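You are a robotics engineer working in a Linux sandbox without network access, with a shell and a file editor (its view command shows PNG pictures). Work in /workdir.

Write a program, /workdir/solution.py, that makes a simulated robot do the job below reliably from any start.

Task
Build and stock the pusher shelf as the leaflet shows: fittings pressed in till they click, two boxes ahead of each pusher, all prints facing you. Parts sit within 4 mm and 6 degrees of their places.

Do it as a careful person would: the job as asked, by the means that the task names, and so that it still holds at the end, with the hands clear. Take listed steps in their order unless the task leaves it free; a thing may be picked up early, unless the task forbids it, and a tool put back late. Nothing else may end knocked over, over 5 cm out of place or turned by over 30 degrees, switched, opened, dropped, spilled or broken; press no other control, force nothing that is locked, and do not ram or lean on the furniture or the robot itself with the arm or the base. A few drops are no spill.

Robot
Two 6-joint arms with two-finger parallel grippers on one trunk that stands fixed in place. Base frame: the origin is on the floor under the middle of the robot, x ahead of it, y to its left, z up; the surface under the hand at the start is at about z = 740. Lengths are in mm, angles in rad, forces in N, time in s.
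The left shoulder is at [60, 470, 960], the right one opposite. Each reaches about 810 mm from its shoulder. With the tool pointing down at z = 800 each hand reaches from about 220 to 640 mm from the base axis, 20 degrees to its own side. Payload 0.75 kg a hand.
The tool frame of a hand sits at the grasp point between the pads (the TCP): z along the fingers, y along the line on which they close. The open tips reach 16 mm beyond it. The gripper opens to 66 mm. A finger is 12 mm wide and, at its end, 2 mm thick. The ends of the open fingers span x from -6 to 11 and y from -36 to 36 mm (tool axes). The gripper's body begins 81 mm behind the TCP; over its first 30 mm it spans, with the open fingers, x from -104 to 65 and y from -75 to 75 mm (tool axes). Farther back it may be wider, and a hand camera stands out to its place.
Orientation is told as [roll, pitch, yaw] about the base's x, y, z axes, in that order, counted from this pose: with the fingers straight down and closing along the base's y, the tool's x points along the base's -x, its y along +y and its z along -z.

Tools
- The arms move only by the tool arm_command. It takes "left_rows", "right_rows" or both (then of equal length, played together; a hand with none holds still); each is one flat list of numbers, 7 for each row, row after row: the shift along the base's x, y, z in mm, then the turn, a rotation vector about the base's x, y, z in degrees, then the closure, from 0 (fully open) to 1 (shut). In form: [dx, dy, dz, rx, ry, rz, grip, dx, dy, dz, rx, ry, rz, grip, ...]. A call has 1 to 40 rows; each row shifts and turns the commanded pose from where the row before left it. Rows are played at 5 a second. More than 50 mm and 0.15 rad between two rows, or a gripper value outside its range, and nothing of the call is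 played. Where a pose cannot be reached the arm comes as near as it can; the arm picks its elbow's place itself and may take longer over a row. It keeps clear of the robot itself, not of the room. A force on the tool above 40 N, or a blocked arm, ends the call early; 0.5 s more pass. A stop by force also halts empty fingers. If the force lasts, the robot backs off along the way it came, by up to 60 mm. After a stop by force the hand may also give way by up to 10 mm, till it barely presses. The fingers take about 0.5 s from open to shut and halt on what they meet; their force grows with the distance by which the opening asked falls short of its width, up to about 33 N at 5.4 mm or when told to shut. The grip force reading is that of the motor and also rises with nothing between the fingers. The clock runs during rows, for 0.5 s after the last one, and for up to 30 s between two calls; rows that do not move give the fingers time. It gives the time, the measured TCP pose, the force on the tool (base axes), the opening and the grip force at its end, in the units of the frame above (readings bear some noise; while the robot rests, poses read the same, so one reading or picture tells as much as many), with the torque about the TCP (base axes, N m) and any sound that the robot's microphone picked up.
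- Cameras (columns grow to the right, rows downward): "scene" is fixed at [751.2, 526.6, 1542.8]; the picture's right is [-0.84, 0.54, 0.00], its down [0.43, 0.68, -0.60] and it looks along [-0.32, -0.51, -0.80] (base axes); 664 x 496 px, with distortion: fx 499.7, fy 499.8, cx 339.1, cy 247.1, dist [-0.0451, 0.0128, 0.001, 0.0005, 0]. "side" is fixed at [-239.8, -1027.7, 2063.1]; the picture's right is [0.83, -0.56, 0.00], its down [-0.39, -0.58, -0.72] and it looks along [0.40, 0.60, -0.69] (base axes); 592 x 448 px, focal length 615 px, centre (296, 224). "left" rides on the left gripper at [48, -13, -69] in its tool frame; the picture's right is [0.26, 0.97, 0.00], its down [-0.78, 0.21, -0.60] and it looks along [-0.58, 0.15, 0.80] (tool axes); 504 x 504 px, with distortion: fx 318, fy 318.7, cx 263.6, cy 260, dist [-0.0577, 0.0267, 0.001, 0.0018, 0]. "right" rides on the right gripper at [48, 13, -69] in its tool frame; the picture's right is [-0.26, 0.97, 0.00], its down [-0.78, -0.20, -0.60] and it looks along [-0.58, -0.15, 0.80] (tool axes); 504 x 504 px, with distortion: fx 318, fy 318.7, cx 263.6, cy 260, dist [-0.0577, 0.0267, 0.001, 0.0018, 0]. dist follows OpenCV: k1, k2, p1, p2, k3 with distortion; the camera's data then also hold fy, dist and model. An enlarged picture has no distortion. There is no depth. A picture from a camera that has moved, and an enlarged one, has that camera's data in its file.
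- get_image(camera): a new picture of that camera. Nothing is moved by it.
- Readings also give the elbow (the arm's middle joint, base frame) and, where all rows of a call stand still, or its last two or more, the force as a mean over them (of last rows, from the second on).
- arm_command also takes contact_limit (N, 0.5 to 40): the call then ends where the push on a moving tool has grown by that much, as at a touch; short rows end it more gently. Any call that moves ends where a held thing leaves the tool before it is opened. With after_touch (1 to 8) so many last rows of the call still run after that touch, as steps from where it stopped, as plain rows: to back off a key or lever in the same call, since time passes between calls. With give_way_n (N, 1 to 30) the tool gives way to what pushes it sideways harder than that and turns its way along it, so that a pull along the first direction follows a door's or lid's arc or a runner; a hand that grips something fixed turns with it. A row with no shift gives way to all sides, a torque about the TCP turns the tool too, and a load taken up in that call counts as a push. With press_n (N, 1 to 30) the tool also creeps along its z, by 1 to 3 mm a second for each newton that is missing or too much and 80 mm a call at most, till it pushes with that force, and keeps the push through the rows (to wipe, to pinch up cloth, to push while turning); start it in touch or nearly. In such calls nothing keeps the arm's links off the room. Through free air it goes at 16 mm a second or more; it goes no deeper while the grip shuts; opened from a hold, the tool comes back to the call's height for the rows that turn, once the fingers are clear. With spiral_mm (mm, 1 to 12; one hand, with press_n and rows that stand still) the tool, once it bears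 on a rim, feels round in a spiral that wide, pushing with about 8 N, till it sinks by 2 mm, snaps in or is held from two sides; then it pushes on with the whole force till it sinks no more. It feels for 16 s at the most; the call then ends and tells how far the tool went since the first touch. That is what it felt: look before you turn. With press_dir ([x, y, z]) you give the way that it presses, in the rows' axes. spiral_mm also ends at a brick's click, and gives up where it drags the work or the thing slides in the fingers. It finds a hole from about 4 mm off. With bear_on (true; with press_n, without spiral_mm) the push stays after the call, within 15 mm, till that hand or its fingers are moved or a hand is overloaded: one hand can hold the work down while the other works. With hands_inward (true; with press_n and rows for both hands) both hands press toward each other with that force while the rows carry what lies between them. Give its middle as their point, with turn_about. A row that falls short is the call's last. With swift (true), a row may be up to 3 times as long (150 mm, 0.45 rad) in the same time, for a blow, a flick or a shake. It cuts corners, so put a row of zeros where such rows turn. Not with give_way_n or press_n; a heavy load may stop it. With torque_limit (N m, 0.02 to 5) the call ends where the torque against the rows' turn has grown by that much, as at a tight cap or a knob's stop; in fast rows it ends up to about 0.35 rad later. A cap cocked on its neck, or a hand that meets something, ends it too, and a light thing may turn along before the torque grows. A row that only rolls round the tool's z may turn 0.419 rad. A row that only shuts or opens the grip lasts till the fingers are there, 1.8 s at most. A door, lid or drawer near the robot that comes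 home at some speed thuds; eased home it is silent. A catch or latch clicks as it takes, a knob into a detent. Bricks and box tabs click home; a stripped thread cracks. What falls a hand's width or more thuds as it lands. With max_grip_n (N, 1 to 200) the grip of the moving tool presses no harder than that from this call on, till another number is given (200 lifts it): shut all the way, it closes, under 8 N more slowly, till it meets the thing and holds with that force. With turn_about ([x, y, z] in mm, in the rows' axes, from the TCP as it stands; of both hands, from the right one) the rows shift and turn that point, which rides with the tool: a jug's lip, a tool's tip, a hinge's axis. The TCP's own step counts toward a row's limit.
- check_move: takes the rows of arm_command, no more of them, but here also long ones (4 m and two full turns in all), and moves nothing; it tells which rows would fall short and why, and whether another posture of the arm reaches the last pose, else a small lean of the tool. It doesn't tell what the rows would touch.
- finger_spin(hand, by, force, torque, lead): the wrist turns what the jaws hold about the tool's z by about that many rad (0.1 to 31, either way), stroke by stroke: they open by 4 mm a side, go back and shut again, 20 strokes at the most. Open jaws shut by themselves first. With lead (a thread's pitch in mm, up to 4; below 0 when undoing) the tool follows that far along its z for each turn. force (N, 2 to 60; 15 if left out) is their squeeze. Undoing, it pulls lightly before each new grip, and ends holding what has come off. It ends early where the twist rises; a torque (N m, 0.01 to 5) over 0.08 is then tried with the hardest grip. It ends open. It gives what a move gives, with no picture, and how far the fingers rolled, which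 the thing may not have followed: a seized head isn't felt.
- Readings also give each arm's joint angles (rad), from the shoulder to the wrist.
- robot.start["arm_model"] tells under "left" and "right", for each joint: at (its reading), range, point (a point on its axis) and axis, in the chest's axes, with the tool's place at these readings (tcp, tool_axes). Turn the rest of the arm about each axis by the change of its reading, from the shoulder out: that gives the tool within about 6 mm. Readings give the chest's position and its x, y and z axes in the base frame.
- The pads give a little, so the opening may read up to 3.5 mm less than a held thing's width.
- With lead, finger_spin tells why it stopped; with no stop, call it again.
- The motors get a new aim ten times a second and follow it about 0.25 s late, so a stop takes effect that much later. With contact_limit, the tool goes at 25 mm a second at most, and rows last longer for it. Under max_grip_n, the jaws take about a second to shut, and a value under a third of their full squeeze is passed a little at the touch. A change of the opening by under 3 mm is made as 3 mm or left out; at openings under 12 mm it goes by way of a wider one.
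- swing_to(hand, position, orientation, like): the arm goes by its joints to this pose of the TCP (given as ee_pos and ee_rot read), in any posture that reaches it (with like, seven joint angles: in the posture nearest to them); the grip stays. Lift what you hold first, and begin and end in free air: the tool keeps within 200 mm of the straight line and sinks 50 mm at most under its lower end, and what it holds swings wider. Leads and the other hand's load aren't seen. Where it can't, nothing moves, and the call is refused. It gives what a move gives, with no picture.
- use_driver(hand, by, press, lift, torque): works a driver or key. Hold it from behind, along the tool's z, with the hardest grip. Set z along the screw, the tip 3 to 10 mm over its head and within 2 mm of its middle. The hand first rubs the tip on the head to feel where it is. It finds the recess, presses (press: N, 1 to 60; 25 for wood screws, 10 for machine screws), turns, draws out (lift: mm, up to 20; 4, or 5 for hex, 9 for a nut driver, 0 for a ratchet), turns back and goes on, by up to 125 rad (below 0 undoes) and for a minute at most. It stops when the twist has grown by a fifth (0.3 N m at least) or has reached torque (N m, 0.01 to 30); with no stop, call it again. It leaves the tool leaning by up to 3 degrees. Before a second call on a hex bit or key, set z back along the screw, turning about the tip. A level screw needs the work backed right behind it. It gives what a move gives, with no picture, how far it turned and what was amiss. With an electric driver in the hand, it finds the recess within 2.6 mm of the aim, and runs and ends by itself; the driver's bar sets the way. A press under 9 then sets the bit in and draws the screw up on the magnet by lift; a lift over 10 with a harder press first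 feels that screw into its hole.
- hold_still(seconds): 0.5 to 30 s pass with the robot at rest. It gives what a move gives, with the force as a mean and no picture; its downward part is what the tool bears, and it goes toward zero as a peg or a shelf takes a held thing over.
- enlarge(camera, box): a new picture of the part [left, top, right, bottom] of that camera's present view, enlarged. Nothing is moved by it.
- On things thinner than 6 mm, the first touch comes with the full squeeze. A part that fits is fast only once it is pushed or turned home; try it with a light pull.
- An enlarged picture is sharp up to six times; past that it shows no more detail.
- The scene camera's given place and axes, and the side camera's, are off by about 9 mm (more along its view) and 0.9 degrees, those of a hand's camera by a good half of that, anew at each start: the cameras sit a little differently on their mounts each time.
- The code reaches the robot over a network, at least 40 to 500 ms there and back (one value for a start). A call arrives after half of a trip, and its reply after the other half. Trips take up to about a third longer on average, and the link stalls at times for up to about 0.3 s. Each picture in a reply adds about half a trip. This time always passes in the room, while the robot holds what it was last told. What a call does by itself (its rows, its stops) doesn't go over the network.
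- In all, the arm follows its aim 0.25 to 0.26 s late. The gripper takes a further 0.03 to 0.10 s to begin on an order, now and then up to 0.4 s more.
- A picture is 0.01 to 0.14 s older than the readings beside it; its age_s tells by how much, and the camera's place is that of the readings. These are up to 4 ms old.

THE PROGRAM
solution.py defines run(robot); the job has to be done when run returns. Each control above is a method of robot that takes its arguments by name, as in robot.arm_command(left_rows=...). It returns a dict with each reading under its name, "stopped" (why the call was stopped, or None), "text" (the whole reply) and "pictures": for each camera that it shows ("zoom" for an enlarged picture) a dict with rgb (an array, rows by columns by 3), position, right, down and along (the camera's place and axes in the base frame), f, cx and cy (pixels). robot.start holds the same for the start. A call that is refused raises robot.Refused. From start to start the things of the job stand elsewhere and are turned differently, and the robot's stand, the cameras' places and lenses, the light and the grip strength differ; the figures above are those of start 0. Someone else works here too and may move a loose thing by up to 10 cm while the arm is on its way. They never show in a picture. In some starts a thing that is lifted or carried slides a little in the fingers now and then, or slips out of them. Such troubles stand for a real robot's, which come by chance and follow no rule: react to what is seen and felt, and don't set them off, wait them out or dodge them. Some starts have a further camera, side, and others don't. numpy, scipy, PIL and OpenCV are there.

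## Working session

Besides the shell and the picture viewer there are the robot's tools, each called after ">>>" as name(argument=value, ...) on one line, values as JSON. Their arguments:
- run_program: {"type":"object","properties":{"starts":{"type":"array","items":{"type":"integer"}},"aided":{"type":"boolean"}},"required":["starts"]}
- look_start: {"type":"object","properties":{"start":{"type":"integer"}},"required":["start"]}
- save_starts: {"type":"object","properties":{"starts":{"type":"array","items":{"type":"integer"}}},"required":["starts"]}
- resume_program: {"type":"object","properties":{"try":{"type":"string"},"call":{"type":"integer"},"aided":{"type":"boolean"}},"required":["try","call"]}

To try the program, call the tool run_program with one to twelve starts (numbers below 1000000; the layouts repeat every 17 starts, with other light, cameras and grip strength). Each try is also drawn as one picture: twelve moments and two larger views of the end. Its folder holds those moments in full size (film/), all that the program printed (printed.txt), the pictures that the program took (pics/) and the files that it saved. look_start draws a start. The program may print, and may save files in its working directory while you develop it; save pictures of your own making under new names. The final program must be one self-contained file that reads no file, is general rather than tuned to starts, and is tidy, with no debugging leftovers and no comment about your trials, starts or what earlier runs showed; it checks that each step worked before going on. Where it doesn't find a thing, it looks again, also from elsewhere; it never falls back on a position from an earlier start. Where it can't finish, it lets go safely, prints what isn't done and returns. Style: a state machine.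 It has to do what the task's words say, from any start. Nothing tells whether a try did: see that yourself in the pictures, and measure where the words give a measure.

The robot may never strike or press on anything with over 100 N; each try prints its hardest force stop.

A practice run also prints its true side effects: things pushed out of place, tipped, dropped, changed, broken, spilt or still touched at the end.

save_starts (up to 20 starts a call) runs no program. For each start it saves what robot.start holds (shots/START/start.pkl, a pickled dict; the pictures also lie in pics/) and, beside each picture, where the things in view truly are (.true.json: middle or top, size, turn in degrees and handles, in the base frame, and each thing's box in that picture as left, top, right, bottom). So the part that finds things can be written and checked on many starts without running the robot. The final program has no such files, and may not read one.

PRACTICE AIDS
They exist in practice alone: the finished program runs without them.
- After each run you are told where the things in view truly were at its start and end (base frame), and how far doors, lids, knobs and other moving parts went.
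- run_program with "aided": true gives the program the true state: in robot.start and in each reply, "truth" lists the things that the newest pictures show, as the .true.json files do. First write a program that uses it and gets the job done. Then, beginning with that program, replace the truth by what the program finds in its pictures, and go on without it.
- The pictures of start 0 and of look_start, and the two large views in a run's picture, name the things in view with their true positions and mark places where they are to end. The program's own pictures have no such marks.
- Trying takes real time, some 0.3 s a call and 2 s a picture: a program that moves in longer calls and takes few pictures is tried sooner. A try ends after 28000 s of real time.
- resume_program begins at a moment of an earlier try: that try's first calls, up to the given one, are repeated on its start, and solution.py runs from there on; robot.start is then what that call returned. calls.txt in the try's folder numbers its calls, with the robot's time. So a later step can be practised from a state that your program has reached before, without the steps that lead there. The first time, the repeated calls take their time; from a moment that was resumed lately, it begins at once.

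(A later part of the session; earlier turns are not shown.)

>>> run_program(starts=[119,120,121,122,123,124,125,126,127,128,129,130])

```text
start 119: the program ran to its end; ended at 2016 s after 1013 calls; force stops 0; side effects: none; picture: runs/056_start119/film.png
truly, at the start (base frame, mm): pusher shelf deck middle [493.0, -25.0, 748.0], turned -90.0 degrees; eye cream box middle [364.0, 176.0, 781.0], turned -174.0 degrees; eye cream box middle [455.0, -206.0, 781.0], turned -36.0 degrees; neck cream box middle [609.0, 360.0, 781.0], turned 85.0 degrees; neck cream box middle [392.0, -316.0, 781.0], turned 159.0 degrees; hand cream box middle [335.0, 313.0, 781.0], turned 103.0 degrees; hand cream box middle [294.0, -343.0, 781.0], turned -167.0 degrees; price strip middle [288.0, -48.0, 764.0], turned -84.0 degrees; lane divider middle [557.0, 194.0, 745.0], turned 132.0 degrees; lane divider middle [629.0, 57.0, 745.0], turned -3.0 degrees; lane divider middle [411.0, 274.0, 745.0], turned 162.0 degrees; lane divider middle [533.0, 292.0, 762.0], turned -86.0 degrees; front fence middle [328.0, -44.0, 771.0], turned -84.0 degrees; pusher track middle [585.0, -178.0, 750.0], turned 97.0 degrees; pusher track middle [570.0, -254.0, 750.0], turned -96.0 degrees; pusher track middle [498.0, -364.0, 751.0], turned -155.0 degrees
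truly, at the end (base frame, mm): pusher shelf deck middle [470.0, -94.0, 748.0], turned -89.0 degrees; eye cream box middle [415.0, -26.0, 801.0], turned -89.0 degrees; eye cream box middle [443.0, -24.0, 801.0], turned -89.0 degrees; neck cream box middle [417.0, -81.0, 801.0], turned -89.0 degrees; neck cream box middle [445.0, -82.0, 801.0], turned -89.0 degrees; hand cream box middle [418.0, -135.0, 801.0], turned -89.0 degrees; hand cream box middle [446.0, -134.0, 801.0], turned -89.0 degrees; price strip middle [388.0, -81.0, 764.0], turned -89.0 degrees; lane divider middle [477.0, -52.0, 773.0], turned 91.0 degrees; lane divider middle [479.0, -108.0, 773.0], turned 91.0 degrees; lane divider middle [476.0, 4.0, 773.0], turned 91.0 degrees; lane divider middle [480.0, -164.0, 773.0], turned -89.0 degrees; front fence middle [401.0, -81.0, 773.0], turned -89.0 degrees; pusher track middle [478.0, -80.0, 762.0], turned -89.0 degrees; pusher track middle [477.0, -24.0, 762.0], turned -89.0 degrees; pusher track middle [479.0, -136.0, 762.0], turned -89.0 degrees
The right track is in.
The middle track is in.
The left track is in.
The divider 4 is in.
The divider 1 is in.
The divider 2 is in.
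Trouble: the left arm cannot reach that far
Trouble: the left arm cannot reach that far
The divider 3 is in.
The fence is in.
The first teal box is in.
The second teal box is in.
The first purple box is in.
The second purple box is in.
The first orange box is in.
The second orange box is in.
The price strip is in.
The flag is in.
The shelf is built and stocked.

start 120: the program ran to its end; ended at 1935 s after 1023 calls; force stops 0; side effects: none; picture: runs/056_start120/film.png
truly, at the start (base frame, mm): pusher shelf deck middle [503.0, 118.0, 748.0], turned -88.0 degrees; eye cream box middle [415.0, 391.0, 781.0], turned 82.0 degrees; eye cream box middle [410.0, -163.0, 781.0], turned 177.0 degrees; neck cream box middle [308.0, 331.0, 781.0], turned 152.0 degrees; neck cream box middle [291.0, -79.0, 781.0], turned -126.0 degrees; hand cream box middle [626.0, 361.0, 781.0], turned 167.0 degrees; hand cream box middle [398.0, -114.0, 781.0], turned 2.0 degrees; price strip middle [331.0, 148.0, 764.0], turned -92.0 degrees; lane divider middle [597.0, 297.0, 762.0], turned -91.0 degrees; lane divider middle [644.0, 133.0, 745.0], turned 4.0 degrees; lane divider middle [636.0, 480.0, 745.0], turned 80.0 degrees; lane divider middle [318.0, 461.0, 745.0], turned 54.0 degrees; front fence middle [371.0, 146.0, 771.0], turned -92.0 degrees; pusher track middle [534.0, -51.0, 750.0], turned -98.0 degrees; pusher track middle [586.0, -121.0, 750.0], turned 84.0 degrees; pusher track middle [567.0, -235.0, 751.0], turned -126.0 degrees
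truly, at the end (base frame, mm): pusher shelf deck middle [495.0, -109.0, 748.0], turned -90.0 degrees; eye cream box middle [442.0, -39.0, 801.0], turned -90.0 degrees; eye cream box middle [470.0, -36.0, 801.0], turned -90.0 degrees; neck cream box middle [442.0, -95.0, 801.0], turned -90.0 degrees; neck cream box middle [470.0, -94.0, 801.0], turned -90.0 degrees; hand cream box middle [443.0, -150.0, 801.0], turned -90.0 degrees; hand cream box middle [471.0, -152.0, 801.0], turned -90.0 degrees; price strip middle [415.0, -94.0, 764.0], turned -90.0 degrees; lane divider middle [504.0, -179.0, 773.0], turned 90.0 degrees; lane divider middle [504.0, -123.0, 773.0], turned 90.0 degrees; lane divider middle [504.0, -67.0, 773.0], turned 90.0 degrees; lane divider middle [504.0, -11.0, 773.0], turned -90.0 degrees; front fence middle [426.0, -95.0, 773.0], turned -90.0 degrees; pusher track middle [504.0, -151.0, 762.0], turned -90.0 degrees; pusher track middle [504.0, -39.0, 762.0], turned -90.0 degrees; pusher track middle [504.0, -95.0, 762.0], turned -90.0 degrees
The right track is in.
The middle track is in.
The left track is in.
The divider 1 is in.
The divider 4 is in.
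The divider 2 is in.
The divider 3 is in.
The fence is in.
The first teal box is in.
The second teal box is in.
The first purple box is in.
The second purple box is in.
The first orange box is in.
The second orange box is in.
The price strip is in.
The flag is in.
The shelf is built and stocked.

start 121: the program ran to its end; ended at 1812 s after 950 calls; force stops 0; side effects: none; picture: runs/056_start121/film.png
truly, at the start (base frame, mm): pusher shelf deck middle [563.0, -88.0, 748.0], turned -179.0 degrees; eye cream box middle [690.0, 228.0, 781.0], turned 90.0 degrees; eye cream box middle [489.0, -354.0, 781.0], turned 37.0 degrees; neck cream box middle [330.0, 235.0, 781.0], turned -15.0 degrees; neck cream box middle [366.0, -291.0, 781.0], turned -84.0 degrees; hand cream box middle [431.0, 305.0, 781.0], turned 48.0 degrees; hand cream box middle [304.0, -256.0, 781.0], turned 12.0 degrees; price strip middle [347.0, -54.0, 764.0], turned -96.0 degrees; lane divider middle [598.0, 121.0, 762.0], turned -97.0 degrees; lane divider middle [345.0, 141.0, 745.0], turned 87.0 degrees; lane divider middle [628.0, 76.0, 762.0], turned -92.0 degrees; lane divider middle [473.0, 214.0, 762.0], turned -88.0 degrees; front fence middle [387.0, -58.0, 771.0], turned -96.0 degrees; pusher track middle [375.0, -406.0, 750.0], turned -64.0 degrees; pusher track middle [518.0, -258.0, 750.0], turned 124.0 degrees; pusher track middle [651.0, -305.0, 750.0], turned 18.0 degrees
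truly, at the end (base frame, mm): pusher shelf deck middle [533.0, -111.0, 748.0], turned -87.0 degrees; eye cream box middle [477.0, -43.0, 801.0], turned -88.0 degrees; eye cream box middle [505.0, -44.0, 801.0], turned -88.0 degrees; neck cream box middle [479.0, -99.0, 801.0], turned -88.0 degrees; neck cream box middle [507.0, -97.0, 801.0], turned -88.0 degrees; hand cream box middle [482.0, -154.0, 801.0], turned -88.0 degrees; hand cream box middle [510.0, -152.0, 801.0], turned -88.0 degrees; price strip middle [453.0, -100.0, 764.0], turned -87.0 degrees; lane divider middle [542.0, -124.0, 773.0], turned 92.0 degrees; lane divider middle [537.0, -12.0, 773.0], turned -88.0 degrees; lane divider middle [540.0, -68.0, 773.0], turned -88.0 degrees; lane divider middle [545.0, -180.0, 773.0], turned -87.0 degrees; front fence middle [463.0, -100.0, 773.0], turned -87.0 degrees; pusher track middle [541.0, -96.0, 762.0], turned -88.0 degrees; pusher track middle [543.0, -152.0, 762.0], turned -88.0 degrees; pusher track middle [538.0, -40.0, 762.0], turned -88.0 degrees
The right track is in.
The middle track is in.
The left track is in.
The divider 4 is in.
The divider 3 is in.
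The divider 2 is in.
The divider 1 is in.
The fence is in.
The first teal box is in.
The second teal box is in.
The first purple box is in.
The second purple box is in.
The first orange box is in.
The second orange box is in.
The price strip is in.
The flag is in.
The shelf is built and stocked.

start 122: the program ran to its end; ended at 1549 s after 943 calls; force stops 0; side effects: none; picture: runs/056_start122/film.png
truly, at the start (base frame, mm): pusher shelf deck middle [551.0, 65.0, 748.0], turned -159.0 degrees; eye cream box middle [345.0, 322.0, 781.0], turned 14.0 degrees; eye cream box middle [269.0, -154.0, 781.0], turned 86.0 degrees; neck cream box middle [277.0, 317.0, 781.0], turned -56.0 degrees; neck cream box middle [318.0, -169.0, 781.0], turned 103.0 degrees; hand cream box middle [282.0, 235.0, 781.0], turned 168.0 degrees; hand cream box middle [270.0, -21.0, 781.0], turned -78.0 degrees; price strip middle [321.0, 55.0, 764.0], turned -90.0 degrees; lane divider middle [570.0, 233.0, 745.0], turned -87.0 degrees; lane divider middle [580.0, 380.0, 745.0], turned 103.0 degrees; lane divider middle [531.0, 287.0, 762.0], turned -90.0 degrees; lane divider middle [455.0, 318.0, 747.0], turned -96.0 degrees; front fence middle [361.0, 55.0, 771.0], turned -90.0 degrees; pusher track middle [497.0, -149.0, 750.0], turned 89.0 degrees; pusher track middle [593.0, -333.0, 751.0], turned 177.0 degrees; pusher track middle [457.0, -327.0, 750.0], turned 97.0 degrees
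truly, at the end (base frame, mm): pusher shelf deck middle [485.0, -95.0, 748.0], turned -87.0 degrees; eye cream box middle [456.0, -24.0, 801.0], turned -87.0 degrees; eye cream box middle [428.0, -29.0, 801.0], turned -87.0 degrees; neck cream box middle [431.0, -83.0, 801.0], turned -87.0 degrees; neck cream box middle [459.0, -84.0, 801.0], turned -87.0 degrees; hand cream box middle [434.0, -141.0, 801.0], turned -87.0 degrees; hand cream box middle [462.0, -141.0, 801.0], turned -87.0 degrees; price strip middle [404.0, -85.0, 764.0], turned -87.0 degrees; lane divider middle [497.0, -164.0, 773.0], turned -87.0 degrees; lane divider middle [488.0, 3.0, 773.0], turned 93.0 degrees; lane divider middle [494.0, -108.0, 773.0], turned 93.0 degrees; lane divider middle [491.0, -53.0, 773.0], turned 93.0 degrees; front fence middle [415.0, -85.0, 773.0], turned -87.0 degrees; pusher track middle [493.0, -80.0, 762.0], turned -87.0 degrees; pusher track middle [490.0, -25.0, 762.0], turned -87.0 degrees; pusher track middle [496.0, -136.0, 762.0], turned -87.0 degrees
The right track is in.
The middle track is in.
The left track is in.
The divider 3 is in.
The divider 1 is in.
The divider 2 is in.
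The divider 4 is in.
The fence is in.
The first teal box is in.
The second teal box is in.
The first purple box is in.
The second purple box is in.
The first orange box is in.
The second orange box is in.
The price strip is in.
The flag is in.
The shelf is built and stocked.

start 123: the program ran to its end; ended at 1583 s after 946 calls; force stops 0; side effects: none; picture: runs/056_start123/film.png
truly, at the start (base frame, mm): pusher shelf deck middle [564.0, -68.0, 748.0], turned -93.0 degrees; eye cream box middle [314.0, 235.0, 781.0], turned 94.0 degrees; eye cream box middle [295.0, -350.0, 781.0], turned 99.0 degrees; neck cream box middle [438.0, 301.0, 781.0], turned -83.0 degrees; neck cream box middle [367.0, -356.0, 781.0], turned 80.0 degrees; hand cream box middle [518.0, 308.0, 781.0], turned 13.0 degrees; hand cream box middle [329.0, -230.0, 781.0], turned 49.0 degrees; price strip middle [364.0, -16.0, 764.0], turned -83.0 degrees; lane divider middle [408.0, 187.0, 745.0], turned 7.0 degrees; lane divider middle [561.0, 118.0, 762.0], turned -77.0 degrees; lane divider middle [636.0, 254.0, 745.0], turned -2.0 degrees; lane divider middle [525.0, 217.0, 762.0], turned -95.0 degrees; front fence middle [404.0, -11.0, 771.0], turned -83.0 degrees; pusher track middle [495.0, -227.0, 750.0], turned -91.0 degrees; pusher track middle [633.0, -321.0, 750.0], turned 135.0 degrees; pusher track middle [465.0, -427.0, 751.0], turned 160.0 degrees
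truly, at the end (base frame, mm): pusher shelf deck middle [553.0, -165.0, 748.0], turned -89.0 degrees; eye cream box middle [499.0, -95.0, 801.0], turned -89.0 degrees; eye cream box middle [527.0, -94.0, 801.0], turned -89.0 degrees; neck cream box middle [500.0, -152.0, 801.0], turned -89.0 degrees; neck cream box middle [528.0, -151.0, 801.0], turned -89.0 degrees; hand cream box middle [501.0, -209.0, 801.0], turned -89.0 degrees; hand cream box middle [529.0, -207.0, 801.0], turned -89.0 degrees; price strip middle [473.0, -152.0, 764.0], turned -89.0 degrees; lane divider middle [560.0, -67.0, 773.0], turned 91.0 degrees; lane divider middle [562.0, -179.0, 773.0], turned 91.0 degrees; lane divider middle [561.0, -123.0, 773.0], turned 91.0 degrees; lane divider middle [563.0, -235.0, 773.0], turned -89.0 degrees; front fence middle [484.0, -152.0, 773.0], turned -89.0 degrees; pusher track middle [562.0, -207.0, 762.0], turned -89.0 degrees; pusher track middle [561.0, -95.0, 762.0], turned -89.0 degrees; pusher track middle [561.0, -151.0, 762.0], turned -89.0 degrees
The right track is in.
The middle track is in.
The left track is in.
The divider 4 is in.
The divider 1 is in.
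The divider 3 is in.
The divider 2 is in.
The fence is in.
The first teal box is in.
The second teal box is in.
The first purple box is in.
The second purple box is in.
The first orange box is in.
The second orange box is in.
The price strip is in.
The flag is in.
The shelf is built and stocked.

start 124: the program ran to its end; ended at 1967 s after 980 calls; force stops 0; side effects: none; picture: runs/056_start124/film.png
truly, at the start (base frame, mm): pusher shelf deck middle [584.0, 56.0, 748.0], turned -88.0 degrees; eye cream box middle [406.0, 319.0, 781.0], turned -19.0 degrees; eye cream box middle [438.0, -94.0, 781.0], turned -5.0 degrees; neck cream box middle [772.0, 390.0, 781.0], turned -71.0 degrees; neck cream box middle [414.0, -194.0, 781.0], turned 5.0 degrees; hand cream box middle [317.0, 232.0, 781.0], turned -101.0 degrees; hand cream box middle [401.0, -279.0, 781.0], turned -153.0 degrees; price strip middle [394.0, 131.0, 764.0], turned -96.0 degrees; lane divider middle [630.0, 243.0, 745.0], turned -99.0 degrees; lane divider middle [571.0, 367.0, 745.0], turned 18.0 degrees; lane divider middle [439.0, 440.0, 745.0], turned -68.0 degrees; lane divider middle [324.0, 392.0, 745.0], turned -175.0 degrees; front fence middle [434.0, 127.0, 771.0], turned -96.0 degrees; pusher track middle [598.0, -103.0, 750.0], turned -95.0 degrees; pusher track middle [552.0, -171.0, 750.0], turned -87.0 degrees; pusher track middle [571.0, -254.0, 750.0], turned 61.0 degrees
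truly, at the end (base frame, mm): pusher shelf deck middle [580.0, -156.0, 748.0], turned -89.0 degrees; eye cream box middle [526.0, -88.0, 801.0], turned -89.0 degrees; eye cream box middle [554.0, -88.0, 801.0], turned -89.0 degrees; neck cream box middle [527.0, -143.0, 802.0], turned -89.0 degrees; neck cream box middle [555.0, -142.0, 801.0], turned -89.0 degrees; hand cream box middle [528.0, -201.0, 801.0], turned -89.0 degrees; hand cream box middle [556.0, -200.0, 801.0], turned -89.0 degrees; price strip middle [499.0, -144.0, 764.0], turned -89.0 degrees; lane divider middle [590.0, -226.0, 773.0], turned -89.0 degrees; lane divider middle [588.0, -114.0, 773.0], turned 91.0 degrees; lane divider middle [587.0, -58.0, 773.0], turned 91.0 degrees; lane divider middle [589.0, -170.0, 773.0], turned -89.0 degrees; front fence middle [511.0, -144.0, 773.0], turned -89.0 degrees; pusher track middle [590.0, -198.0, 762.0], turned -89.0 degrees; pusher track middle [589.0, -142.0, 762.0], turned -89.0 degrees; pusher track middle [588.0, -86.0, 762.0], turned -89.0 degrees
The right track is in.
The middle track is in.
The left track is in.
The divider 1 is in.
The divider 2 is in.
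The divider 3 is in.
The divider 4 is in.
The fence is in.
The first teal box is in.
The second teal box is in.
The first purple box is in.
The second purple box is in.
The first orange box is in.
The second orange box is in.
The price strip is in.
The flag is in.
The shelf is built and stocked.

start 125: the program ran to its end; ended at 1745 s after 996 calls; force stops 0; side effects: none; picture: runs/056_start125/film.png
truly, at the start (base frame, mm): pusher shelf deck middle [560.0, 14.0, 748.0], turned -88.0 degrees; eye cream box middle [300.0, 296.0, 781.0], turned -141.0 degrees; eye cream box middle [420.0, -205.0, 781.0], turned -93.0 degrees; neck cream box middle [411.0, 285.0, 781.0], turned -31.0 degrees; neck cream box middle [377.0, -276.0, 781.0], turned 145.0 degrees; hand cream box middle [554.0, 402.0, 781.0], turned -21.0 degrees; hand cream box middle [323.0, -190.0, 781.0], turned 148.0 degrees; price strip middle [295.0, 102.0, 764.0], turned -81.0 degrees; lane divider middle [625.0, 241.0, 745.0], turned 1.0 degrees; lane divider middle [463.0, 217.0, 762.0], turned -86.0 degrees; lane divider middle [423.0, 59.0, 745.0], turned 176.0 degrees; lane divider middle [425.0, 353.0, 762.0], turned -89.0 degrees; front fence middle [334.0, 108.0, 771.0], turned -81.0 degrees; pusher track middle [584.0, -155.0, 750.0], turned -86.0 degrees; pusher track middle [548.0, -224.0, 750.0], turned -86.0 degrees; pusher track middle [491.0, -323.0, 751.0], turned 42.0 degrees
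truly, at the end (base frame, mm): pusher shelf deck middle [545.0, -172.0, 748.0], turned -91.0 degrees; eye cream box middle [493.0, -100.0, 801.0], turned -91.0 degrees; eye cream box middle [521.0, -99.0, 801.0], turned -91.0 degrees; neck cream box middle [492.0, -158.0, 801.0], turned -91.0 degrees; neck cream box middle [520.0, -157.0, 801.0], turned -91.0 degrees; hand cream box middle [492.0, -215.0, 801.0], turned -91.0 degrees; hand cream box middle [520.0, -214.0, 801.0], turned -91.0 degrees; price strip middle [464.0, -157.0, 764.0], turned -91.0 degrees; lane divider middle [554.0, -130.0, 773.0], turned 89.0 degrees; lane divider middle [554.0, -186.0, 773.0], turned 89.0 degrees; lane divider middle [555.0, -74.0, 773.0], turned -91.0 degrees; lane divider middle [553.0, -242.0, 773.0], turned 90.0 degrees; front fence middle [476.0, -157.0, 773.0], turned -91.0 degrees; pusher track middle [554.0, -102.0, 762.0], turned -91.0 degrees; pusher track middle [554.0, -158.0, 762.0], turned -91.0 degrees; pusher track middle [553.0, -214.0, 762.0], turned -90.0 degrees
The right track is in.
The middle track is in.
Trouble: the track has left the right hand
The left track is in.
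The divider 4 is in.
The divider 3 is in.
The divider 1 is in.
The divider 2 is in.
The fence is in.
The first teal box is in.
The second teal box is in.
The first purple box is in.
The second purple box is in.
The first orange box is in.
The second orange box is in.
The price strip is in.
The flag is in.
The shelf is built and stocked.

start 126: the program ran to its end; ended at 1523 s after 943 calls; force stops 0; side effects: none; picture: runs/056_start126/film.png
truly, at the start (base frame, mm): pusher shelf deck middle [478.0, 80.0, 748.0], turned 4.0 degrees; eye cream box middle [410.0, 450.0, 781.0], turned -64.0 degrees; eye cream box middle [276.0, -151.0, 781.0], turned 98.0 degrees; neck cream box middle [280.0, 468.0, 781.0], turned 57.0 degrees; neck cream box middle [361.0, -172.0, 781.0], turned 148.0 degrees; hand cream box middle [314.0, 269.0, 781.0], turned -69.0 degrees; hand cream box middle [322.0, -290.0, 781.0], turned 179.0 degrees; price strip middle [267.0, 105.0, 764.0], turned -90.0 degrees; lane divider middle [599.0, 441.0, 745.0], turned 89.0 degrees; lane divider middle [418.0, 300.0, 745.0], turned -154.0 degrees; lane divider middle [274.0, 352.0, 745.0], turned -84.0 degrees; lane divider middle [565.0, 328.0, 745.0], turned -153.0 degrees; front fence middle [307.0, 105.0, 771.0], turned -90.0 degrees; pusher track middle [421.0, -85.0, 750.0], turned -70.0 degrees; pusher track middle [474.0, -162.0, 750.0], turned -90.0 degrees; pusher track middle [527.0, -215.0, 750.0], turned -88.0 degrees
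truly, at the end (base frame, mm): pusher shelf deck middle [423.0, -58.0, 748.0], turned -89.0 degrees; eye cream box middle [369.0, 10.0, 801.0], turned -89.0 degrees; eye cream box middle [397.0, 13.0, 801.0], turned -89.0 degrees; neck cream box middle [370.0, -45.0, 801.0], turned -89.0 degrees; neck cream box middle [398.0, -46.0, 801.0], turned -89.0 degrees; hand cream box middle [371.0, -101.0, 801.0], turned -89.0 degrees; hand cream box middle [399.0, -99.0, 801.0], turned -89.0 degrees; price strip middle [343.0, -45.0, 764.0], turned -89.0 degrees; lane divider middle [432.0, -72.0, 773.0], turned 91.0 degrees; lane divider middle [429.0, 40.0, 773.0], turned -89.0 degrees; lane divider middle [434.0, -127.0, 773.0], turned 92.0 degrees; lane divider middle [431.0, -16.0, 773.0], turned -88.0 degrees; front fence middle [354.0, -45.0, 773.0], turned -89.0 degrees; pusher track middle [433.0, -100.0, 762.0], turned -89.0 degrees; pusher track middle [430.0, 12.0, 762.0], turned -89.0 degrees; pusher track middle [432.0, -44.0, 762.0], turned -89.0 degrees
The right track is in.
The middle track is in.
The left track is in.
The divider 1 is in.
The divider 2 is in.
The divider 3 is in.
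The divider 4 is in.
The fence is in.
The first teal box is in.
The second teal box is in.
The first purple box is in.
The second purple box is in.
The first orange box is in.
The second orange box is in.
The price strip is in.
The flag is in.
The shelf is built and stocked.

start 127: the program ran to its end; ended at 1945 s after 1234 calls; force stops 0; side effects: none; picture: runs/056_start127/film.png
truly, at the start (base frame, mm): pusher shelf deck middle [586.0, 67.0, 748.0], turned -3.0 degrees; eye cream box middle [377.0, 329.0, 781.0], turned 76.0 degrees; eye cream box middle [371.0, -177.0, 781.0], turned -115.0 degrees; neck cream box middle [319.0, 56.0, 781.0], turned -77.0 degrees; neck cream box middle [442.0, -197.0, 781.0], turned -106.0 degrees; hand cream box middle [376.0, 251.0, 781.0], turned -39.0 degrees; hand cream box middle [461.0, -287.0, 781.0], turned 60.0 degrees; price strip middle [370.0, 93.0, 764.0], turned -89.0 degrees; lane divider middle [513.0, 262.0, 745.0], turned 28.0 degrees; lane divider middle [684.0, 275.0, 745.0], turned 87.0 degrees; lane divider middle [495.0, 446.0, 745.0], turned -88.0 degrees; lane divider middle [670.0, 377.0, 762.0], turned -73.0 degrees; front fence middle [410.0, 94.0, 771.0], turned -89.0 degrees; pusher track middle [567.0, -102.0, 750.0], turned 86.0 degrees; pusher track middle [573.0, -166.0, 750.0], turned -84.0 degrees; pusher track middle [562.0, -281.0, 751.0], turned -25.0 degrees
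truly, at the end (base frame, mm): pusher shelf deck middle [541.0, -148.0, 748.0], turned -90.0 degrees; eye cream box middle [488.0, -78.0, 801.0], turned -90.0 degrees; eye cream box middle [516.0, -76.0, 801.0], turned -90.0 degrees; neck cream box middle [488.0, -135.0, 801.0], turned -90.0 degrees; neck cream box middle [516.0, -134.0, 801.0], turned -90.0 degrees; hand cream box middle [488.0, -187.0, 801.0], turned -90.0 degrees; hand cream box middle [516.0, -191.0, 801.0], turned -90.0 degrees; price strip middle [462.0, -133.0, 764.0], turned -90.0 degrees; lane divider middle [550.0, -50.0, 773.0], turned 90.0 degrees; lane divider middle [550.0, -162.0, 773.0], turned 90.0 degrees; lane divider middle [550.0, -106.0, 773.0], turned 90.0 degrees; lane divider middle [550.0, -218.0, 773.0], turned 90.0 degrees; front fence middle [472.0, -134.0, 773.0], turned -90.0 degrees; pusher track middle [550.0, -78.0, 762.0], turned -90.0 degrees; pusher track middle [550.0, -190.0, 762.0], turned -90.0 degrees; pusher track middle [550.0, -134.0, 762.0], turned -90.0 degrees
Trouble: the deck has been moved
The right track is in.
The middle track is in.
The left track is in.
The divider 1 is in.
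The divider 2 is in.
The divider 4 is in.
The divider 3 is in.
The fence is in.
The first teal box is in.
The second teal box is in.
The first purple box is in.
The second purple box is in.
The first orange box is in.
The second orange box is in.
The price strip is in.
The flag is in.
The shelf is built and stocked.

start 128: the program ran to its end; ended at 1623 s after 982 calls; force stops 0; side effects: none; picture: runs/056_start128/film.png
truly, at the start (base frame, mm): pusher shelf deck middle [557.0, 64.0, 748.0], turned -90.0 degrees; eye cream box middle [384.0, 266.0, 781.0], turned 158.0 degrees; eye cream box middle [331.0, -122.0, 781.0], turned -8.0 degrees; neck cream box middle [341.0, 389.0, 781.0], turned -113.0 degrees; neck cream box middle [457.0, -234.0, 781.0], turned 101.0 degrees; hand cream box middle [315.0, 108.0, 781.0], turned -103.0 degrees; hand cream box middle [437.0, -101.0, 781.0], turned 79.0 degrees; price strip middle [365.0, 113.0, 764.0], turned -89.0 degrees; lane divider middle [657.0, 249.0, 745.0], turned 117.0 degrees; lane divider middle [491.0, 287.0, 745.0], turned 175.0 degrees; lane divider middle [684.0, 390.0, 745.0], turned -15.0 degrees; lane divider middle [509.0, 408.0, 745.0], turned 80.0 degrees; front fence middle [405.0, 113.0, 771.0], turned -89.0 degrees; pusher track middle [615.0, -91.0, 750.0], turned -86.0 degrees; pusher track middle [643.0, -167.0, 750.0], turned -92.0 degrees; pusher track middle [575.0, -279.0, 751.0], turned -40.0 degrees
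truly, at the end (base frame, mm): pusher shelf deck middle [547.0, -162.0, 748.0], turned -89.0 degrees; eye cream box middle [493.0, -94.0, 801.0], turned -89.0 degrees; eye cream box middle [521.0, -92.0, 801.0], turned -89.0 degrees; neck cream box middle [494.0, -149.0, 801.0], turned -89.0 degrees; neck cream box middle [522.0, -150.0, 801.0], turned -89.0 degrees; hand cream box middle [495.0, -204.0, 801.0], turned -89.0 degrees; hand cream box middle [523.0, -205.0, 801.0], turned -89.0 degrees; price strip middle [466.0, -149.0, 764.0], turned -89.0 degrees; lane divider middle [556.0, -176.0, 773.0], turned 90.0 degrees; lane divider middle [555.0, -64.0, 773.0], turned 90.0 degrees; lane divider middle [556.0, -232.0, 773.0], turned -89.0 degrees; lane divider middle [555.0, -120.0, 773.0], turned 91.0 degrees; front fence middle [478.0, -149.0, 773.0], turned -89.0 degrees; pusher track middle [556.0, -148.0, 762.0], turned -89.0 degrees; pusher track middle [556.0, -204.0, 762.0], turned -89.0 degrees; pusher track middle [555.0, -92.0, 762.0], turned -89.0 degrees
The right track is in.
The middle track is in.
The left track is in.
The divider 1 is in.
The divider 2 is in.
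The divider 3 is in.
The divider 4 is in.
The fence is in.
The first teal box is in.
The second teal box is in.
The first purple box is in.
The second purple box is in.
The first orange box is in.
The second orange box is in.
The price strip is in.
The flag is in.
The shelf is built and stocked.

start 129: the program ran to its end; ended at 2222 s after 1126 calls; force stops 0; side effects: none; picture: runs/056_start129/film.png
truly, at the start (base frame, mm): pusher shelf deck middle [569.0, 12.0, 748.0], turned 8.0 degrees; eye cream box middle [357.0, 192.0, 781.0], turned -100.0 degrees; eye cream box middle [278.0, -285.0, 781.0], turned -180.0 degrees; neck cream box middle [331.0, 275.0, 781.0], turned 115.0 degrees; neck cream box middle [410.0, -140.0, 781.0], turned 82.0 degrees; hand cream box middle [304.0, 348.0, 781.0], turned 155.0 degrees; hand cream box middle [544.0, -268.0, 781.0], turned 163.0 degrees; price strip middle [298.0, 18.0, 764.0], turned -90.0 degrees; lane divider middle [486.0, 173.0, 745.0], turned 91.0 degrees; lane divider middle [679.0, 348.0, 745.0], turned -10.0 degrees; lane divider middle [547.0, 262.0, 745.0], turned 65.0 degrees; lane divider middle [560.0, 371.0, 745.0], turned -54.0 degrees; front fence middle [338.0, 17.0, 771.0], turned -90.0 degrees; pusher track middle [609.0, -147.0, 750.0], turned -106.0 degrees; pusher track middle [442.0, -207.0, 750.0], turned -96.0 degrees; pusher track middle [390.0, -339.0, 751.0], turned -49.0 degrees
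truly, at the end (base frame, mm): pusher shelf deck middle [483.0, -97.0, 748.0], turned -91.0 degrees; eye cream box middle [431.0, -25.0, 801.0], turned -91.0 degrees; eye cream box middle [459.0, -25.0, 801.0], turned -91.0 degrees; neck cream box middle [430.0, -82.0, 801.0], turned -91.0 degrees; neck cream box middle [458.0, -81.0, 801.0], turned -91.0 degrees; hand cream box middle [429.0, -138.0, 801.0], turned -91.0 degrees; hand cream box middle [457.0, -139.0, 801.0], turned -91.0 degrees; price strip middle [401.0, -81.0, 764.0], turned -91.0 degrees; lane divider middle [493.0, 1.0, 773.0], turned 89.0 degrees; lane divider middle [490.0, -167.0, 773.0], turned 89.0 degrees; lane divider middle [491.0, -111.0, 773.0], turned 89.0 degrees; lane divider middle [492.0, -55.0, 773.0], turned -91.0 degrees; front fence middle [414.0, -82.0, 773.0], turned -91.0 degrees; pusher track middle [490.0, -139.0, 762.0], turned -91.0 degrees; pusher track middle [491.0, -83.0, 762.0], turned -91.0 degrees; pusher track middle [492.0, -27.0, 762.0], turned -91.0 degrees
The right track is in.
The middle track is in.
The left track is in.
The divider 1 is in.
The divider 2 is in.
The divider 3 is in.
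The divider 4 is in.
The fence is in.
The first teal box is in.
The second teal box is in.
The first purple box is in.
The second purple box is in.
The first orange box is in.
The second orange box is in.
The price strip is in.
The flag is in.
The shelf is built and stocked.

start 130: the program ran to its end; ended at 1808 s after 1060 calls; force stops 0; side effects: none; picture: runs/056_start130/film.png
truly, at the start (base frame, mm): pusher shelf deck middle [546.0, 15.0, 748.0], turned -170.0 degrees; eye cream box middle [303.0, 223.0, 781.0], turned -13.0 degrees; eye cream box middle [322.0, -111.0, 781.0], turned 175.0 degrees; neck cream box middle [380.0, 233.0, 781.0], turned 38.0 degrees; neck cream box middle [274.0, 35.0, 781.0], turned -101.0 degrees; hand cream box middle [530.0, 289.0, 781.0], turned -17.0 degrees; hand cream box middle [330.0, -238.0, 781.0], turned -85.0 degrees; price strip middle [325.0, 82.0, 764.0], turned -91.0 degrees; lane divider middle [523.0, 186.0, 745.0], turned 89.0 degrees; lane divider middle [509.0, 234.0, 762.0], turned -91.0 degrees; lane divider middle [480.0, 391.0, 745.0], turned -79.0 degrees; lane divider middle [614.0, 361.0, 745.0], turned -9.0 degrees; front fence middle [365.0, 82.0, 771.0], turned -91.0 degrees; pusher track middle [466.0, -152.0, 750.0], turned -97.0 degrees; pusher track middle [547.0, -226.0, 750.0], turned -92.0 degrees; pusher track middle [471.0, -332.0, 751.0], turned -146.0 degrees
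truly, at the end (base frame, mm): pusher shelf deck middle [489.0, -89.0, 748.0], turned -91.0 degrees; eye cream box middle [437.0, -19.0, 801.0], turned -91.0 degrees; eye cream box middle [465.0, -18.0, 801.0], turned -91.0 degrees; neck cream box middle [436.0, -75.0, 801.0], turned -91.0 degrees; neck cream box middle [464.0, -73.0, 801.0], turned -91.0 degrees; hand cream box middle [436.0, -129.0, 801.0], turned -91.0 degrees; hand cream box middle [464.0, -130.0, 801.0], turned -91.0 degrees; price strip middle [408.0, -74.0, 764.0], turned -91.0 degrees; lane divider middle [498.0, -47.0, 773.0], turned 89.0 degrees; lane divider middle [497.0, -159.0, 773.0], turned -91.0 degrees; lane divider middle [499.0, 9.0, 773.0], turned 89.0 degrees; lane divider middle [497.0, -103.0, 773.0], turned -91.0 degrees; front fence middle [420.0, -74.0, 773.0], turned -91.0 degrees; pusher track middle [498.0, -75.0, 762.0], turned -91.0 degrees; pusher track middle [497.0, -131.0, 762.0], turned -91.0 degrees; pusher track middle [499.0, -19.0, 762.0], turned -91.0 degrees
The right track is in.
The middle track is in.
The left track is in.
The divider 1 is in.
The divider 4 is in.
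Trouble: the left hand has missed the divider
The divider 2 is in.
The divider 3 is in.
The fence is in.
The first teal box is in.
Trouble: the right arm has no free way
The second teal box is in.
The first purple box is in.
The second purple box is in.
The first orange box is in.
The second orange box is in.
The price strip is in.
The flag is in.
The shelf is built and stocked.
```

```bash
cd /workdir; export OMP_NUM_THREADS=1 OPENBLAS_NUM_THREADS=1; cat dev/ends.py; python3 dev/ends.py 056; for r in runs/056_*; do echo -n "$(basename $r):$(grep -c 'heard.*snap' $r/log.txt) "; done; echo; for s in 119 125 127 130; do python3 dev/brief.py 056_start$s | grep -A1 '!!' | cut -c1-260; done
```

```text
"""ends.py PREFIX : last left-hand picture of each try (the flag check), as a montage tmp/a.png"""
import sys,glob,cv2,numpy as np,os
ims=[]
for d in sorted(sum([glob.glob(f'/workdir/runs/{a}*') for a in sys.argv[1:]],[]),key=lambda d:int(d.split('start')[-1].split('_')[0])):
    fs=sorted(glob.glob(d+'/pics/*_zoom.png'),key=lambda f:int(os.path.basename(f).split('_')[0]))
    im=cv2.imread(fs[-1]);im=(255*(im/255.)**.75).astype(np.uint8);im=cv2.resize(im,(400,400))
    cv2.putText(im,os.path.basename(d)[4:]+' '+os.path.basename(fs[-1])[:-9],(4,16),0,.5,(0,0,255),2);ims.append(im)
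while len(ims)%4: ims.append(ims[0]*0)
cv2.imwrite('/workdir/tmp/a.png',np.vstack([np.hstack(ims[i:i+4]) for i in range(0,len(ims),4)]))
056_start119:9 056_start120:9 056_start121:9 056_start122:9 056_start123:9 056_start124:9 056_start125:9 056_start126:9 056_start127:9 056_start128:9 056_start129:9 056_start130:9 
[414 t=835] reach divider None score 17 [(left, 0, 130)] 424:drag !!drag the left arm cannot reach that far 425:recover !!recover the left arm cannot reach that far 426:recover 429:search
[437 t=883] reach divider None score 20 [(left, 0, 116)] 446:drag 450:search
[272 t=489] reach track left track score 24 [(right, 30, 15)] 280:pick 282:insert !!insert the track has left the right hand 283:recover 285:search
[293 t=535] reach track left track score 0 [(right, 9, 90), (left, 30, 135), (right, 30, 23)] 302:pick 304:hand_over 317:hand_over 332:insert 337:fit_in 352:press_home SNAP
[296 t=445] reach deck None score -6 [(left, 9.5, 38)] !!reach the deck has been moved 299:recover 301:search
[309 t=470] reach deck None score -7 [(left, 9.5, 38)] 317:slide_deck
[468 t=776] reach divider divider 2 score 18 [(left, 44, 90), (right, 2.4, 23)] 475:pick !!pick the left hand has missed the divider 476:recover 479:search
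[487 t=809] reach divider divider 2 score 18 [(left, 44, 90), (right, 2.4, 15)] 495:pick 497:hand_over 511:insert 517:fit_in SNAP
--
[705 t=1222] reach teal second teal box score 30 [(right, 28, 8)] 713:pick 715:insert !!insert the right arm has no free way 715:recover 717:insert 722:stock 737:press_home 745:check 750:read_box
[755 t=1312] reach purple first purple box score 35 [(right, 28, 0)] 765:pick 767:insert 771:stock 784:check
```

View /workdir/tmp/a.png

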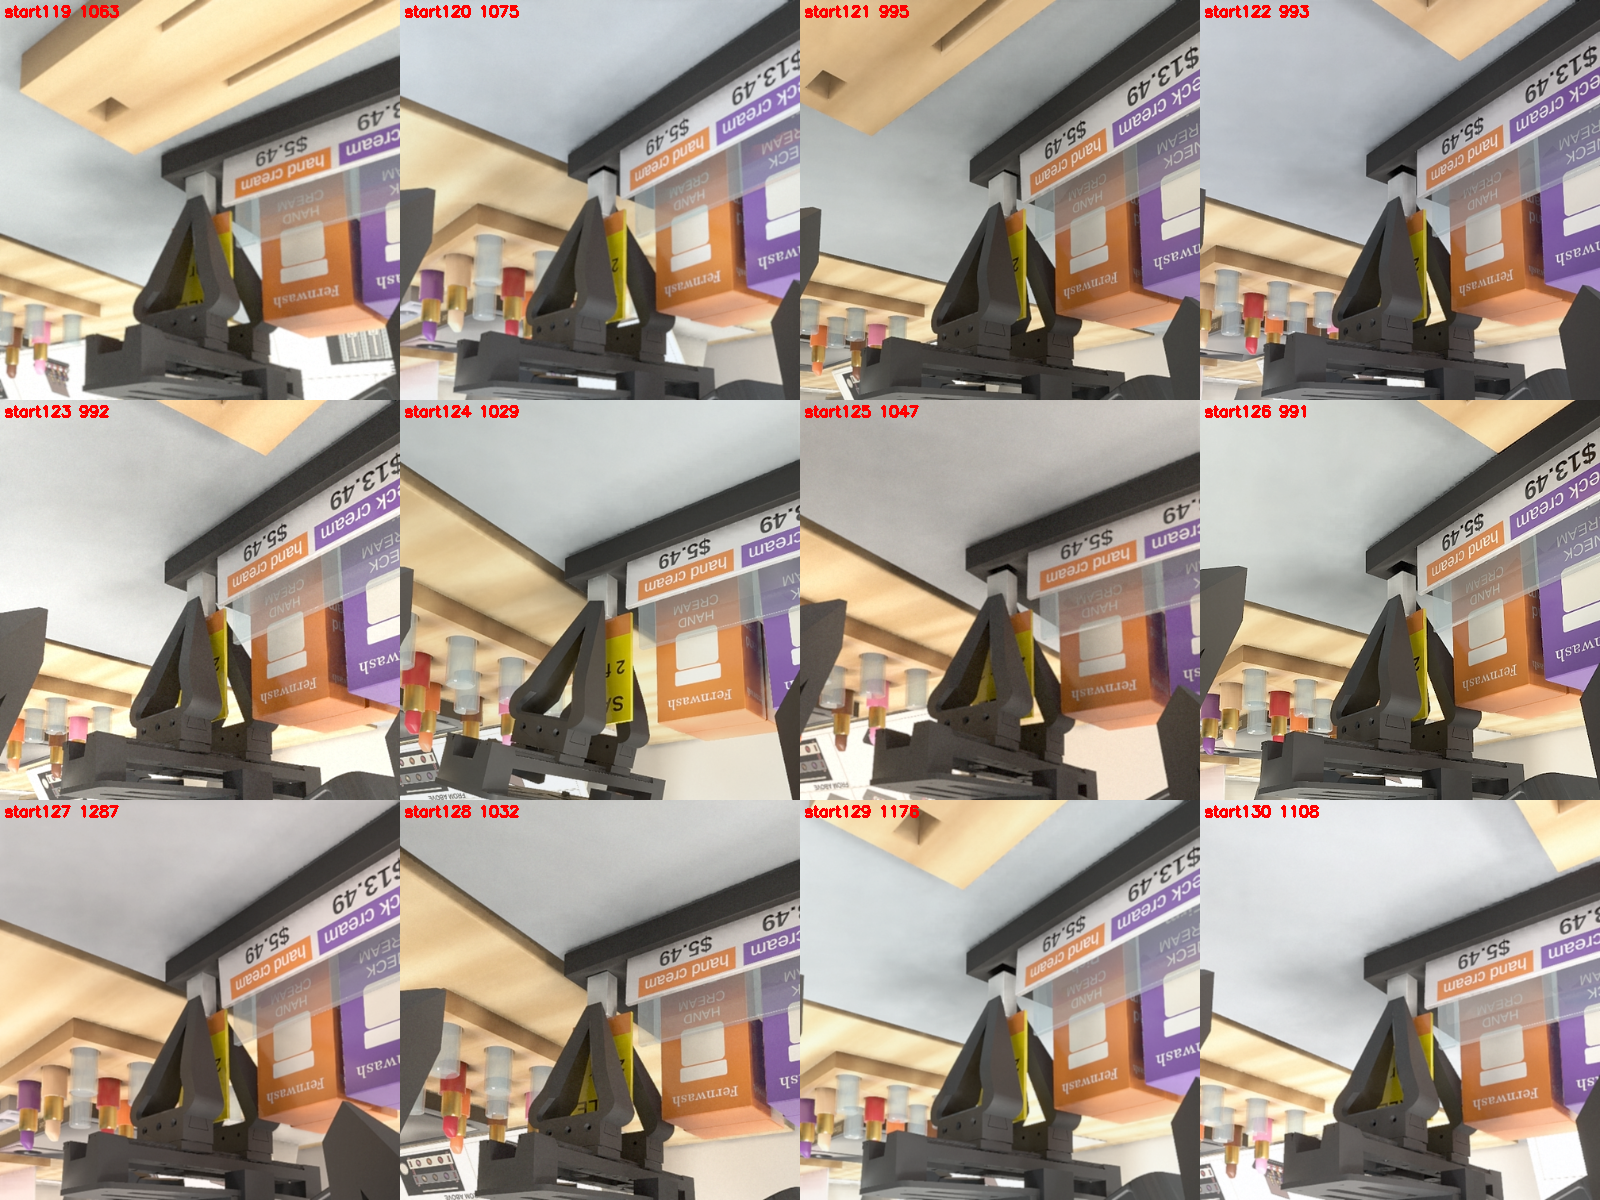

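```bash
cd /workdir; ls runs | awk -F_ '{print $1}' | uniq -c | tr '\n' ' '; ls pics tmp/*.png | head -60; grep -il "leaflet" tmp/*.py dev/*.py | head; for r in runs/03[2-8]*; do echo $r $(ls $r/pics | wc -l) $(grep -c . $r/calls.txt); tail -3 $r/printed.txt | cut -c1-200; done
```

```text
      1 002       1 003       1 004       4 005       1 006       1 007       1 008       1 009       1 010       1 011       1 012       1 013       1 014       1 015       1 016       1 017       1 018       1 019       1 020       1 021       1 022       1 023       1 024       1 025       1 026       1 027       1 028       1 029       1 030       1 031       1 032       1 033       1 034       1 035       1 036       1 037       1 038       9 039       9 040       4 041       3 042       1 043       4 044       8 045      12 046      10 047      10 048       1 049      12 050       8 052      12 053      12 054       1 055      12 056 tmp/a.png
tmp/b.png
tmp/b1.png
tmp/b2.png
tmp/c.png
tmp/d.png

pics:
tmp/dropper.py
tmp/e1.py
tmp/ed5.py
tmp/ed7.py
tmp/final_045.py
tmp/mem.py
tmp/sol042.py
tmp/sol045.py
tmp/stray.py
dev/lib.py
runs/032_start0 8 192
1.9 [ 1.24  0.35 32.89]
fine [ 0.2  1.1 -8.7  0.4] [ 1.8  1.8 -0.4  0.2] [-0.7 -0.1 -0.2 -0.4] [-0.1 -0.   0.7 -0.2] [-0.1  0.3 -0.2]
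[-13.96 -87.08  45.47] [1.1 2.2 1.2] 1.9 ([-15.5, -85.7, 36.0], 1, 13)
runs/033_start0 28 217
[-12.16 -83.64  31.98] [ 0.8  3.3 31. ] 1.9 ([-13.4, -82.8, 23.0], 0, 11)
[-12.17 -83.87  31.68] [-0.4 -2.3 31.7] 1.9 ([-13.4, -82.8, 23.0], 0, 11)
   truth deck ([490.0, -30.0, 748.0], -89.0, 0)
runs/034_start0 36 256
fine [ 0.8  0.5 -6.8  0.4] [ 0.8  0.1 -1.5 -0.3] [2.  0.6 1.1 0.1] [-0.5 -1.1  1.9  0.4] [0.2 0.5 0.3]
0.8 [-0.46 -0.36 72.95]
fine [ -3.3  -2.2 -10.9   0.2] [-0.1 -0.2 -3.8 -0.4] [ 1.   0.8  0.1 -0.2] [ 0.9  0.6  1.1 -0. ] [-0.4 -0.1  1.3  0.1] [ 0.  -0.4  1.4  0.1] [ 0.  -0.4  0.1]
runs/035_start0 20 237
[-15.4  -80.22  42.36] [-2.8  1.5 23.9] 0.0 ([-13.4, -80.8, 23.0], 0, 3)
[-15.4  -80.22  42.26] [-2.3  0.2 27.7] 0.0 ([-13.4, -80.8, 23.0], 0, 3)
[-15.39 -81.28  42.16] [-6.1 -4.2 29.6] 0.0 ([-13.4, -81.8, 23.0], 0, 5)
runs/036_start0 34 298
[-13.62 -85.13  41.28] [-5.1 -5.6 35.9] 0.0 ([-13.4, -82.8, 23.0], 0, 8)
   40 {'stopped': 'stopped in row 2 (right hand): the force on the tool passed its limit at 40 N (the reading'}
[-12.31 -84.32  42.17] [ 0.9 -0.5  0.4] 0.0 ([-14.4, -80.8, 23.0], 0, 3)
runs/037_start0 24 272
[ 98.21 -73.69  85.32] [ 2.3  1.  13.7] 0.8 [0.771, 0.635, 0.0, 1.365, -0.012, 1.152, -0.771] [417.6, -125.2, 841.6]
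[ 97.76 -73.15  85.21] [-2.  -2.4 15.9] 0.8 [0.771, 0.635, 0.0, 1.367, -0.012, 1.147, -0.771] [418.1, -124.8, 841.5]
[ 97.66 -72.28  84.81] [-1.8 -2.7 24.2] 1.1 [0.771, 0.635, 0.0, 1.367, -0.014, 1.143, -0.773] [418.9, -124.7, 841.1]
runs/038_start0 20 342
[104.6 -74.8  72.6] [ 0.6 -0.5 22. ] 0.8
[104.6 -74.8  72.4] [ 0.4  0.5 25.7] 0.8
[104.6 -74.7  72.3] [ 2.4  1.4 30.5] 0.8
```

```bash
cd /workdir; ls runs/002*/pics runs/003*/pics; ls runs/004*/pics | head -40; grep -n "enlarge" runs/00[234]*/calls.txt | head -20
```

```text
runs/002_start0/pics:
000_left.json
000_left.png
000_right.json
000_right.png
000_scene.json
000_scene.png
000_side.json
000_side.png
001_zoom.json
001_zoom.png
002_zoom.json
002_zoom.png
003_zoom.json
003_zoom.png
004_zoom.json
004_zoom.png
005_zoom.json
005_zoom.png
006_zoom.json
006_zoom.png
007_zoom.json
007_zoom.png
008_zoom.json
008_zoom.png

runs/003_start0/pics:
000_left.json
000_left.png
000_right.json
000_right.png
000_scene.json
000_scene.png
000_side.json
000_side.png
003_right.json
003_right.png
004_zoom.json
004_zoom.png
005_zoom.json
005_zoom.png
006_zoom.json
006_zoom.png
008_zoom.json
008_zoom.png
010_right.json
010_right.png
012_right.json
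012_right.png
013_scene.json
013_scene.png
000_left.json
000_left.png
000_right.json
000_right.png
000_scene.json
000_scene.png
000_side.json
000_side.png
003_right.json
003_right.png
004_zoom.json
004_zoom.png
005_zoom.json
005_zoom.png
006_zoom.json
006_zoom.png
008_zoom.json
008_zoom.png
010_right.json
010_right.png
011_zoom.json
011_zoom.png
014_right.json
014_right.png
015_zoom.json
015_zoom.png
016_zoom.json
016_zoom.png
017_zoom.json
017_zoom.png
018_zoom.json
018_zoom.png
019_zoom.json
019_zoom.png
020_zoom.json
020_zoom.png
021_zoom.json
021_zoom.png
022_zoom.json
022_zoom.png
runs/002_start0/calls.txt:1:1 0.1 s enlarge
runs/002_start0/calls.txt:2:2 0.5 s enlarge
runs/002_start0/calls.txt:3:3 0.9 s enlarge
runs/002_start0/calls.txt:4:4 1.3 s enlarge
runs/002_start0/calls.txt:5:5 1.7 s enlarge
runs/002_start0/calls.txt:6:6 2.1 s enlarge
runs/002_start0/calls.txt:7:7 2.5 s enlarge
runs/002_start0/calls.txt:8:8 2.8 s enlarge
runs/003_start0/calls.txt:4:4 4.5 s enlarge
runs/003_start0/calls.txt:5:5 4.9 s enlarge
runs/003_start0/calls.txt:6:6 5.3 s enlarge
runs/003_start0/calls.txt:7:7 5.7 s enlarge
runs/004_start0/calls.txt:4:4 4.6 s enlarge
runs/004_start0/calls.txt:5:5 5.0 s enlarge
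runs/004_start0/calls.txt:6:6 5.3 s enlarge
runs/004_start0/calls.txt:7:7 5.7 s enlarge
runs/004_start0/calls.txt:10:10 8.8 s enlarge
runs/004_start0/calls.txt:13:13 11.8 s enlarge
runs/004_start0/calls.txt:14:14 12.2 s enlarge
runs/004_start0/calls.txt:15:15 12.6 s enlarge
```

```bash
cd /workdir; python3 - <<'E'
import cv2,numpy as np
ims=[cv2.rotate(cv2.resize(cv2.imread(f'runs/004_start0/pics/{n}.png'),(640,640)),cv2.ROTATE_180) for n in ('003_right','004_zoom','005_zoom','006_zoom')]
cv2.imwrite('tmp/b.png',np.vstack([np.hstack(ims[:2]),np.hstack(ims[2:])]))
E
```

```text
(no output)
```

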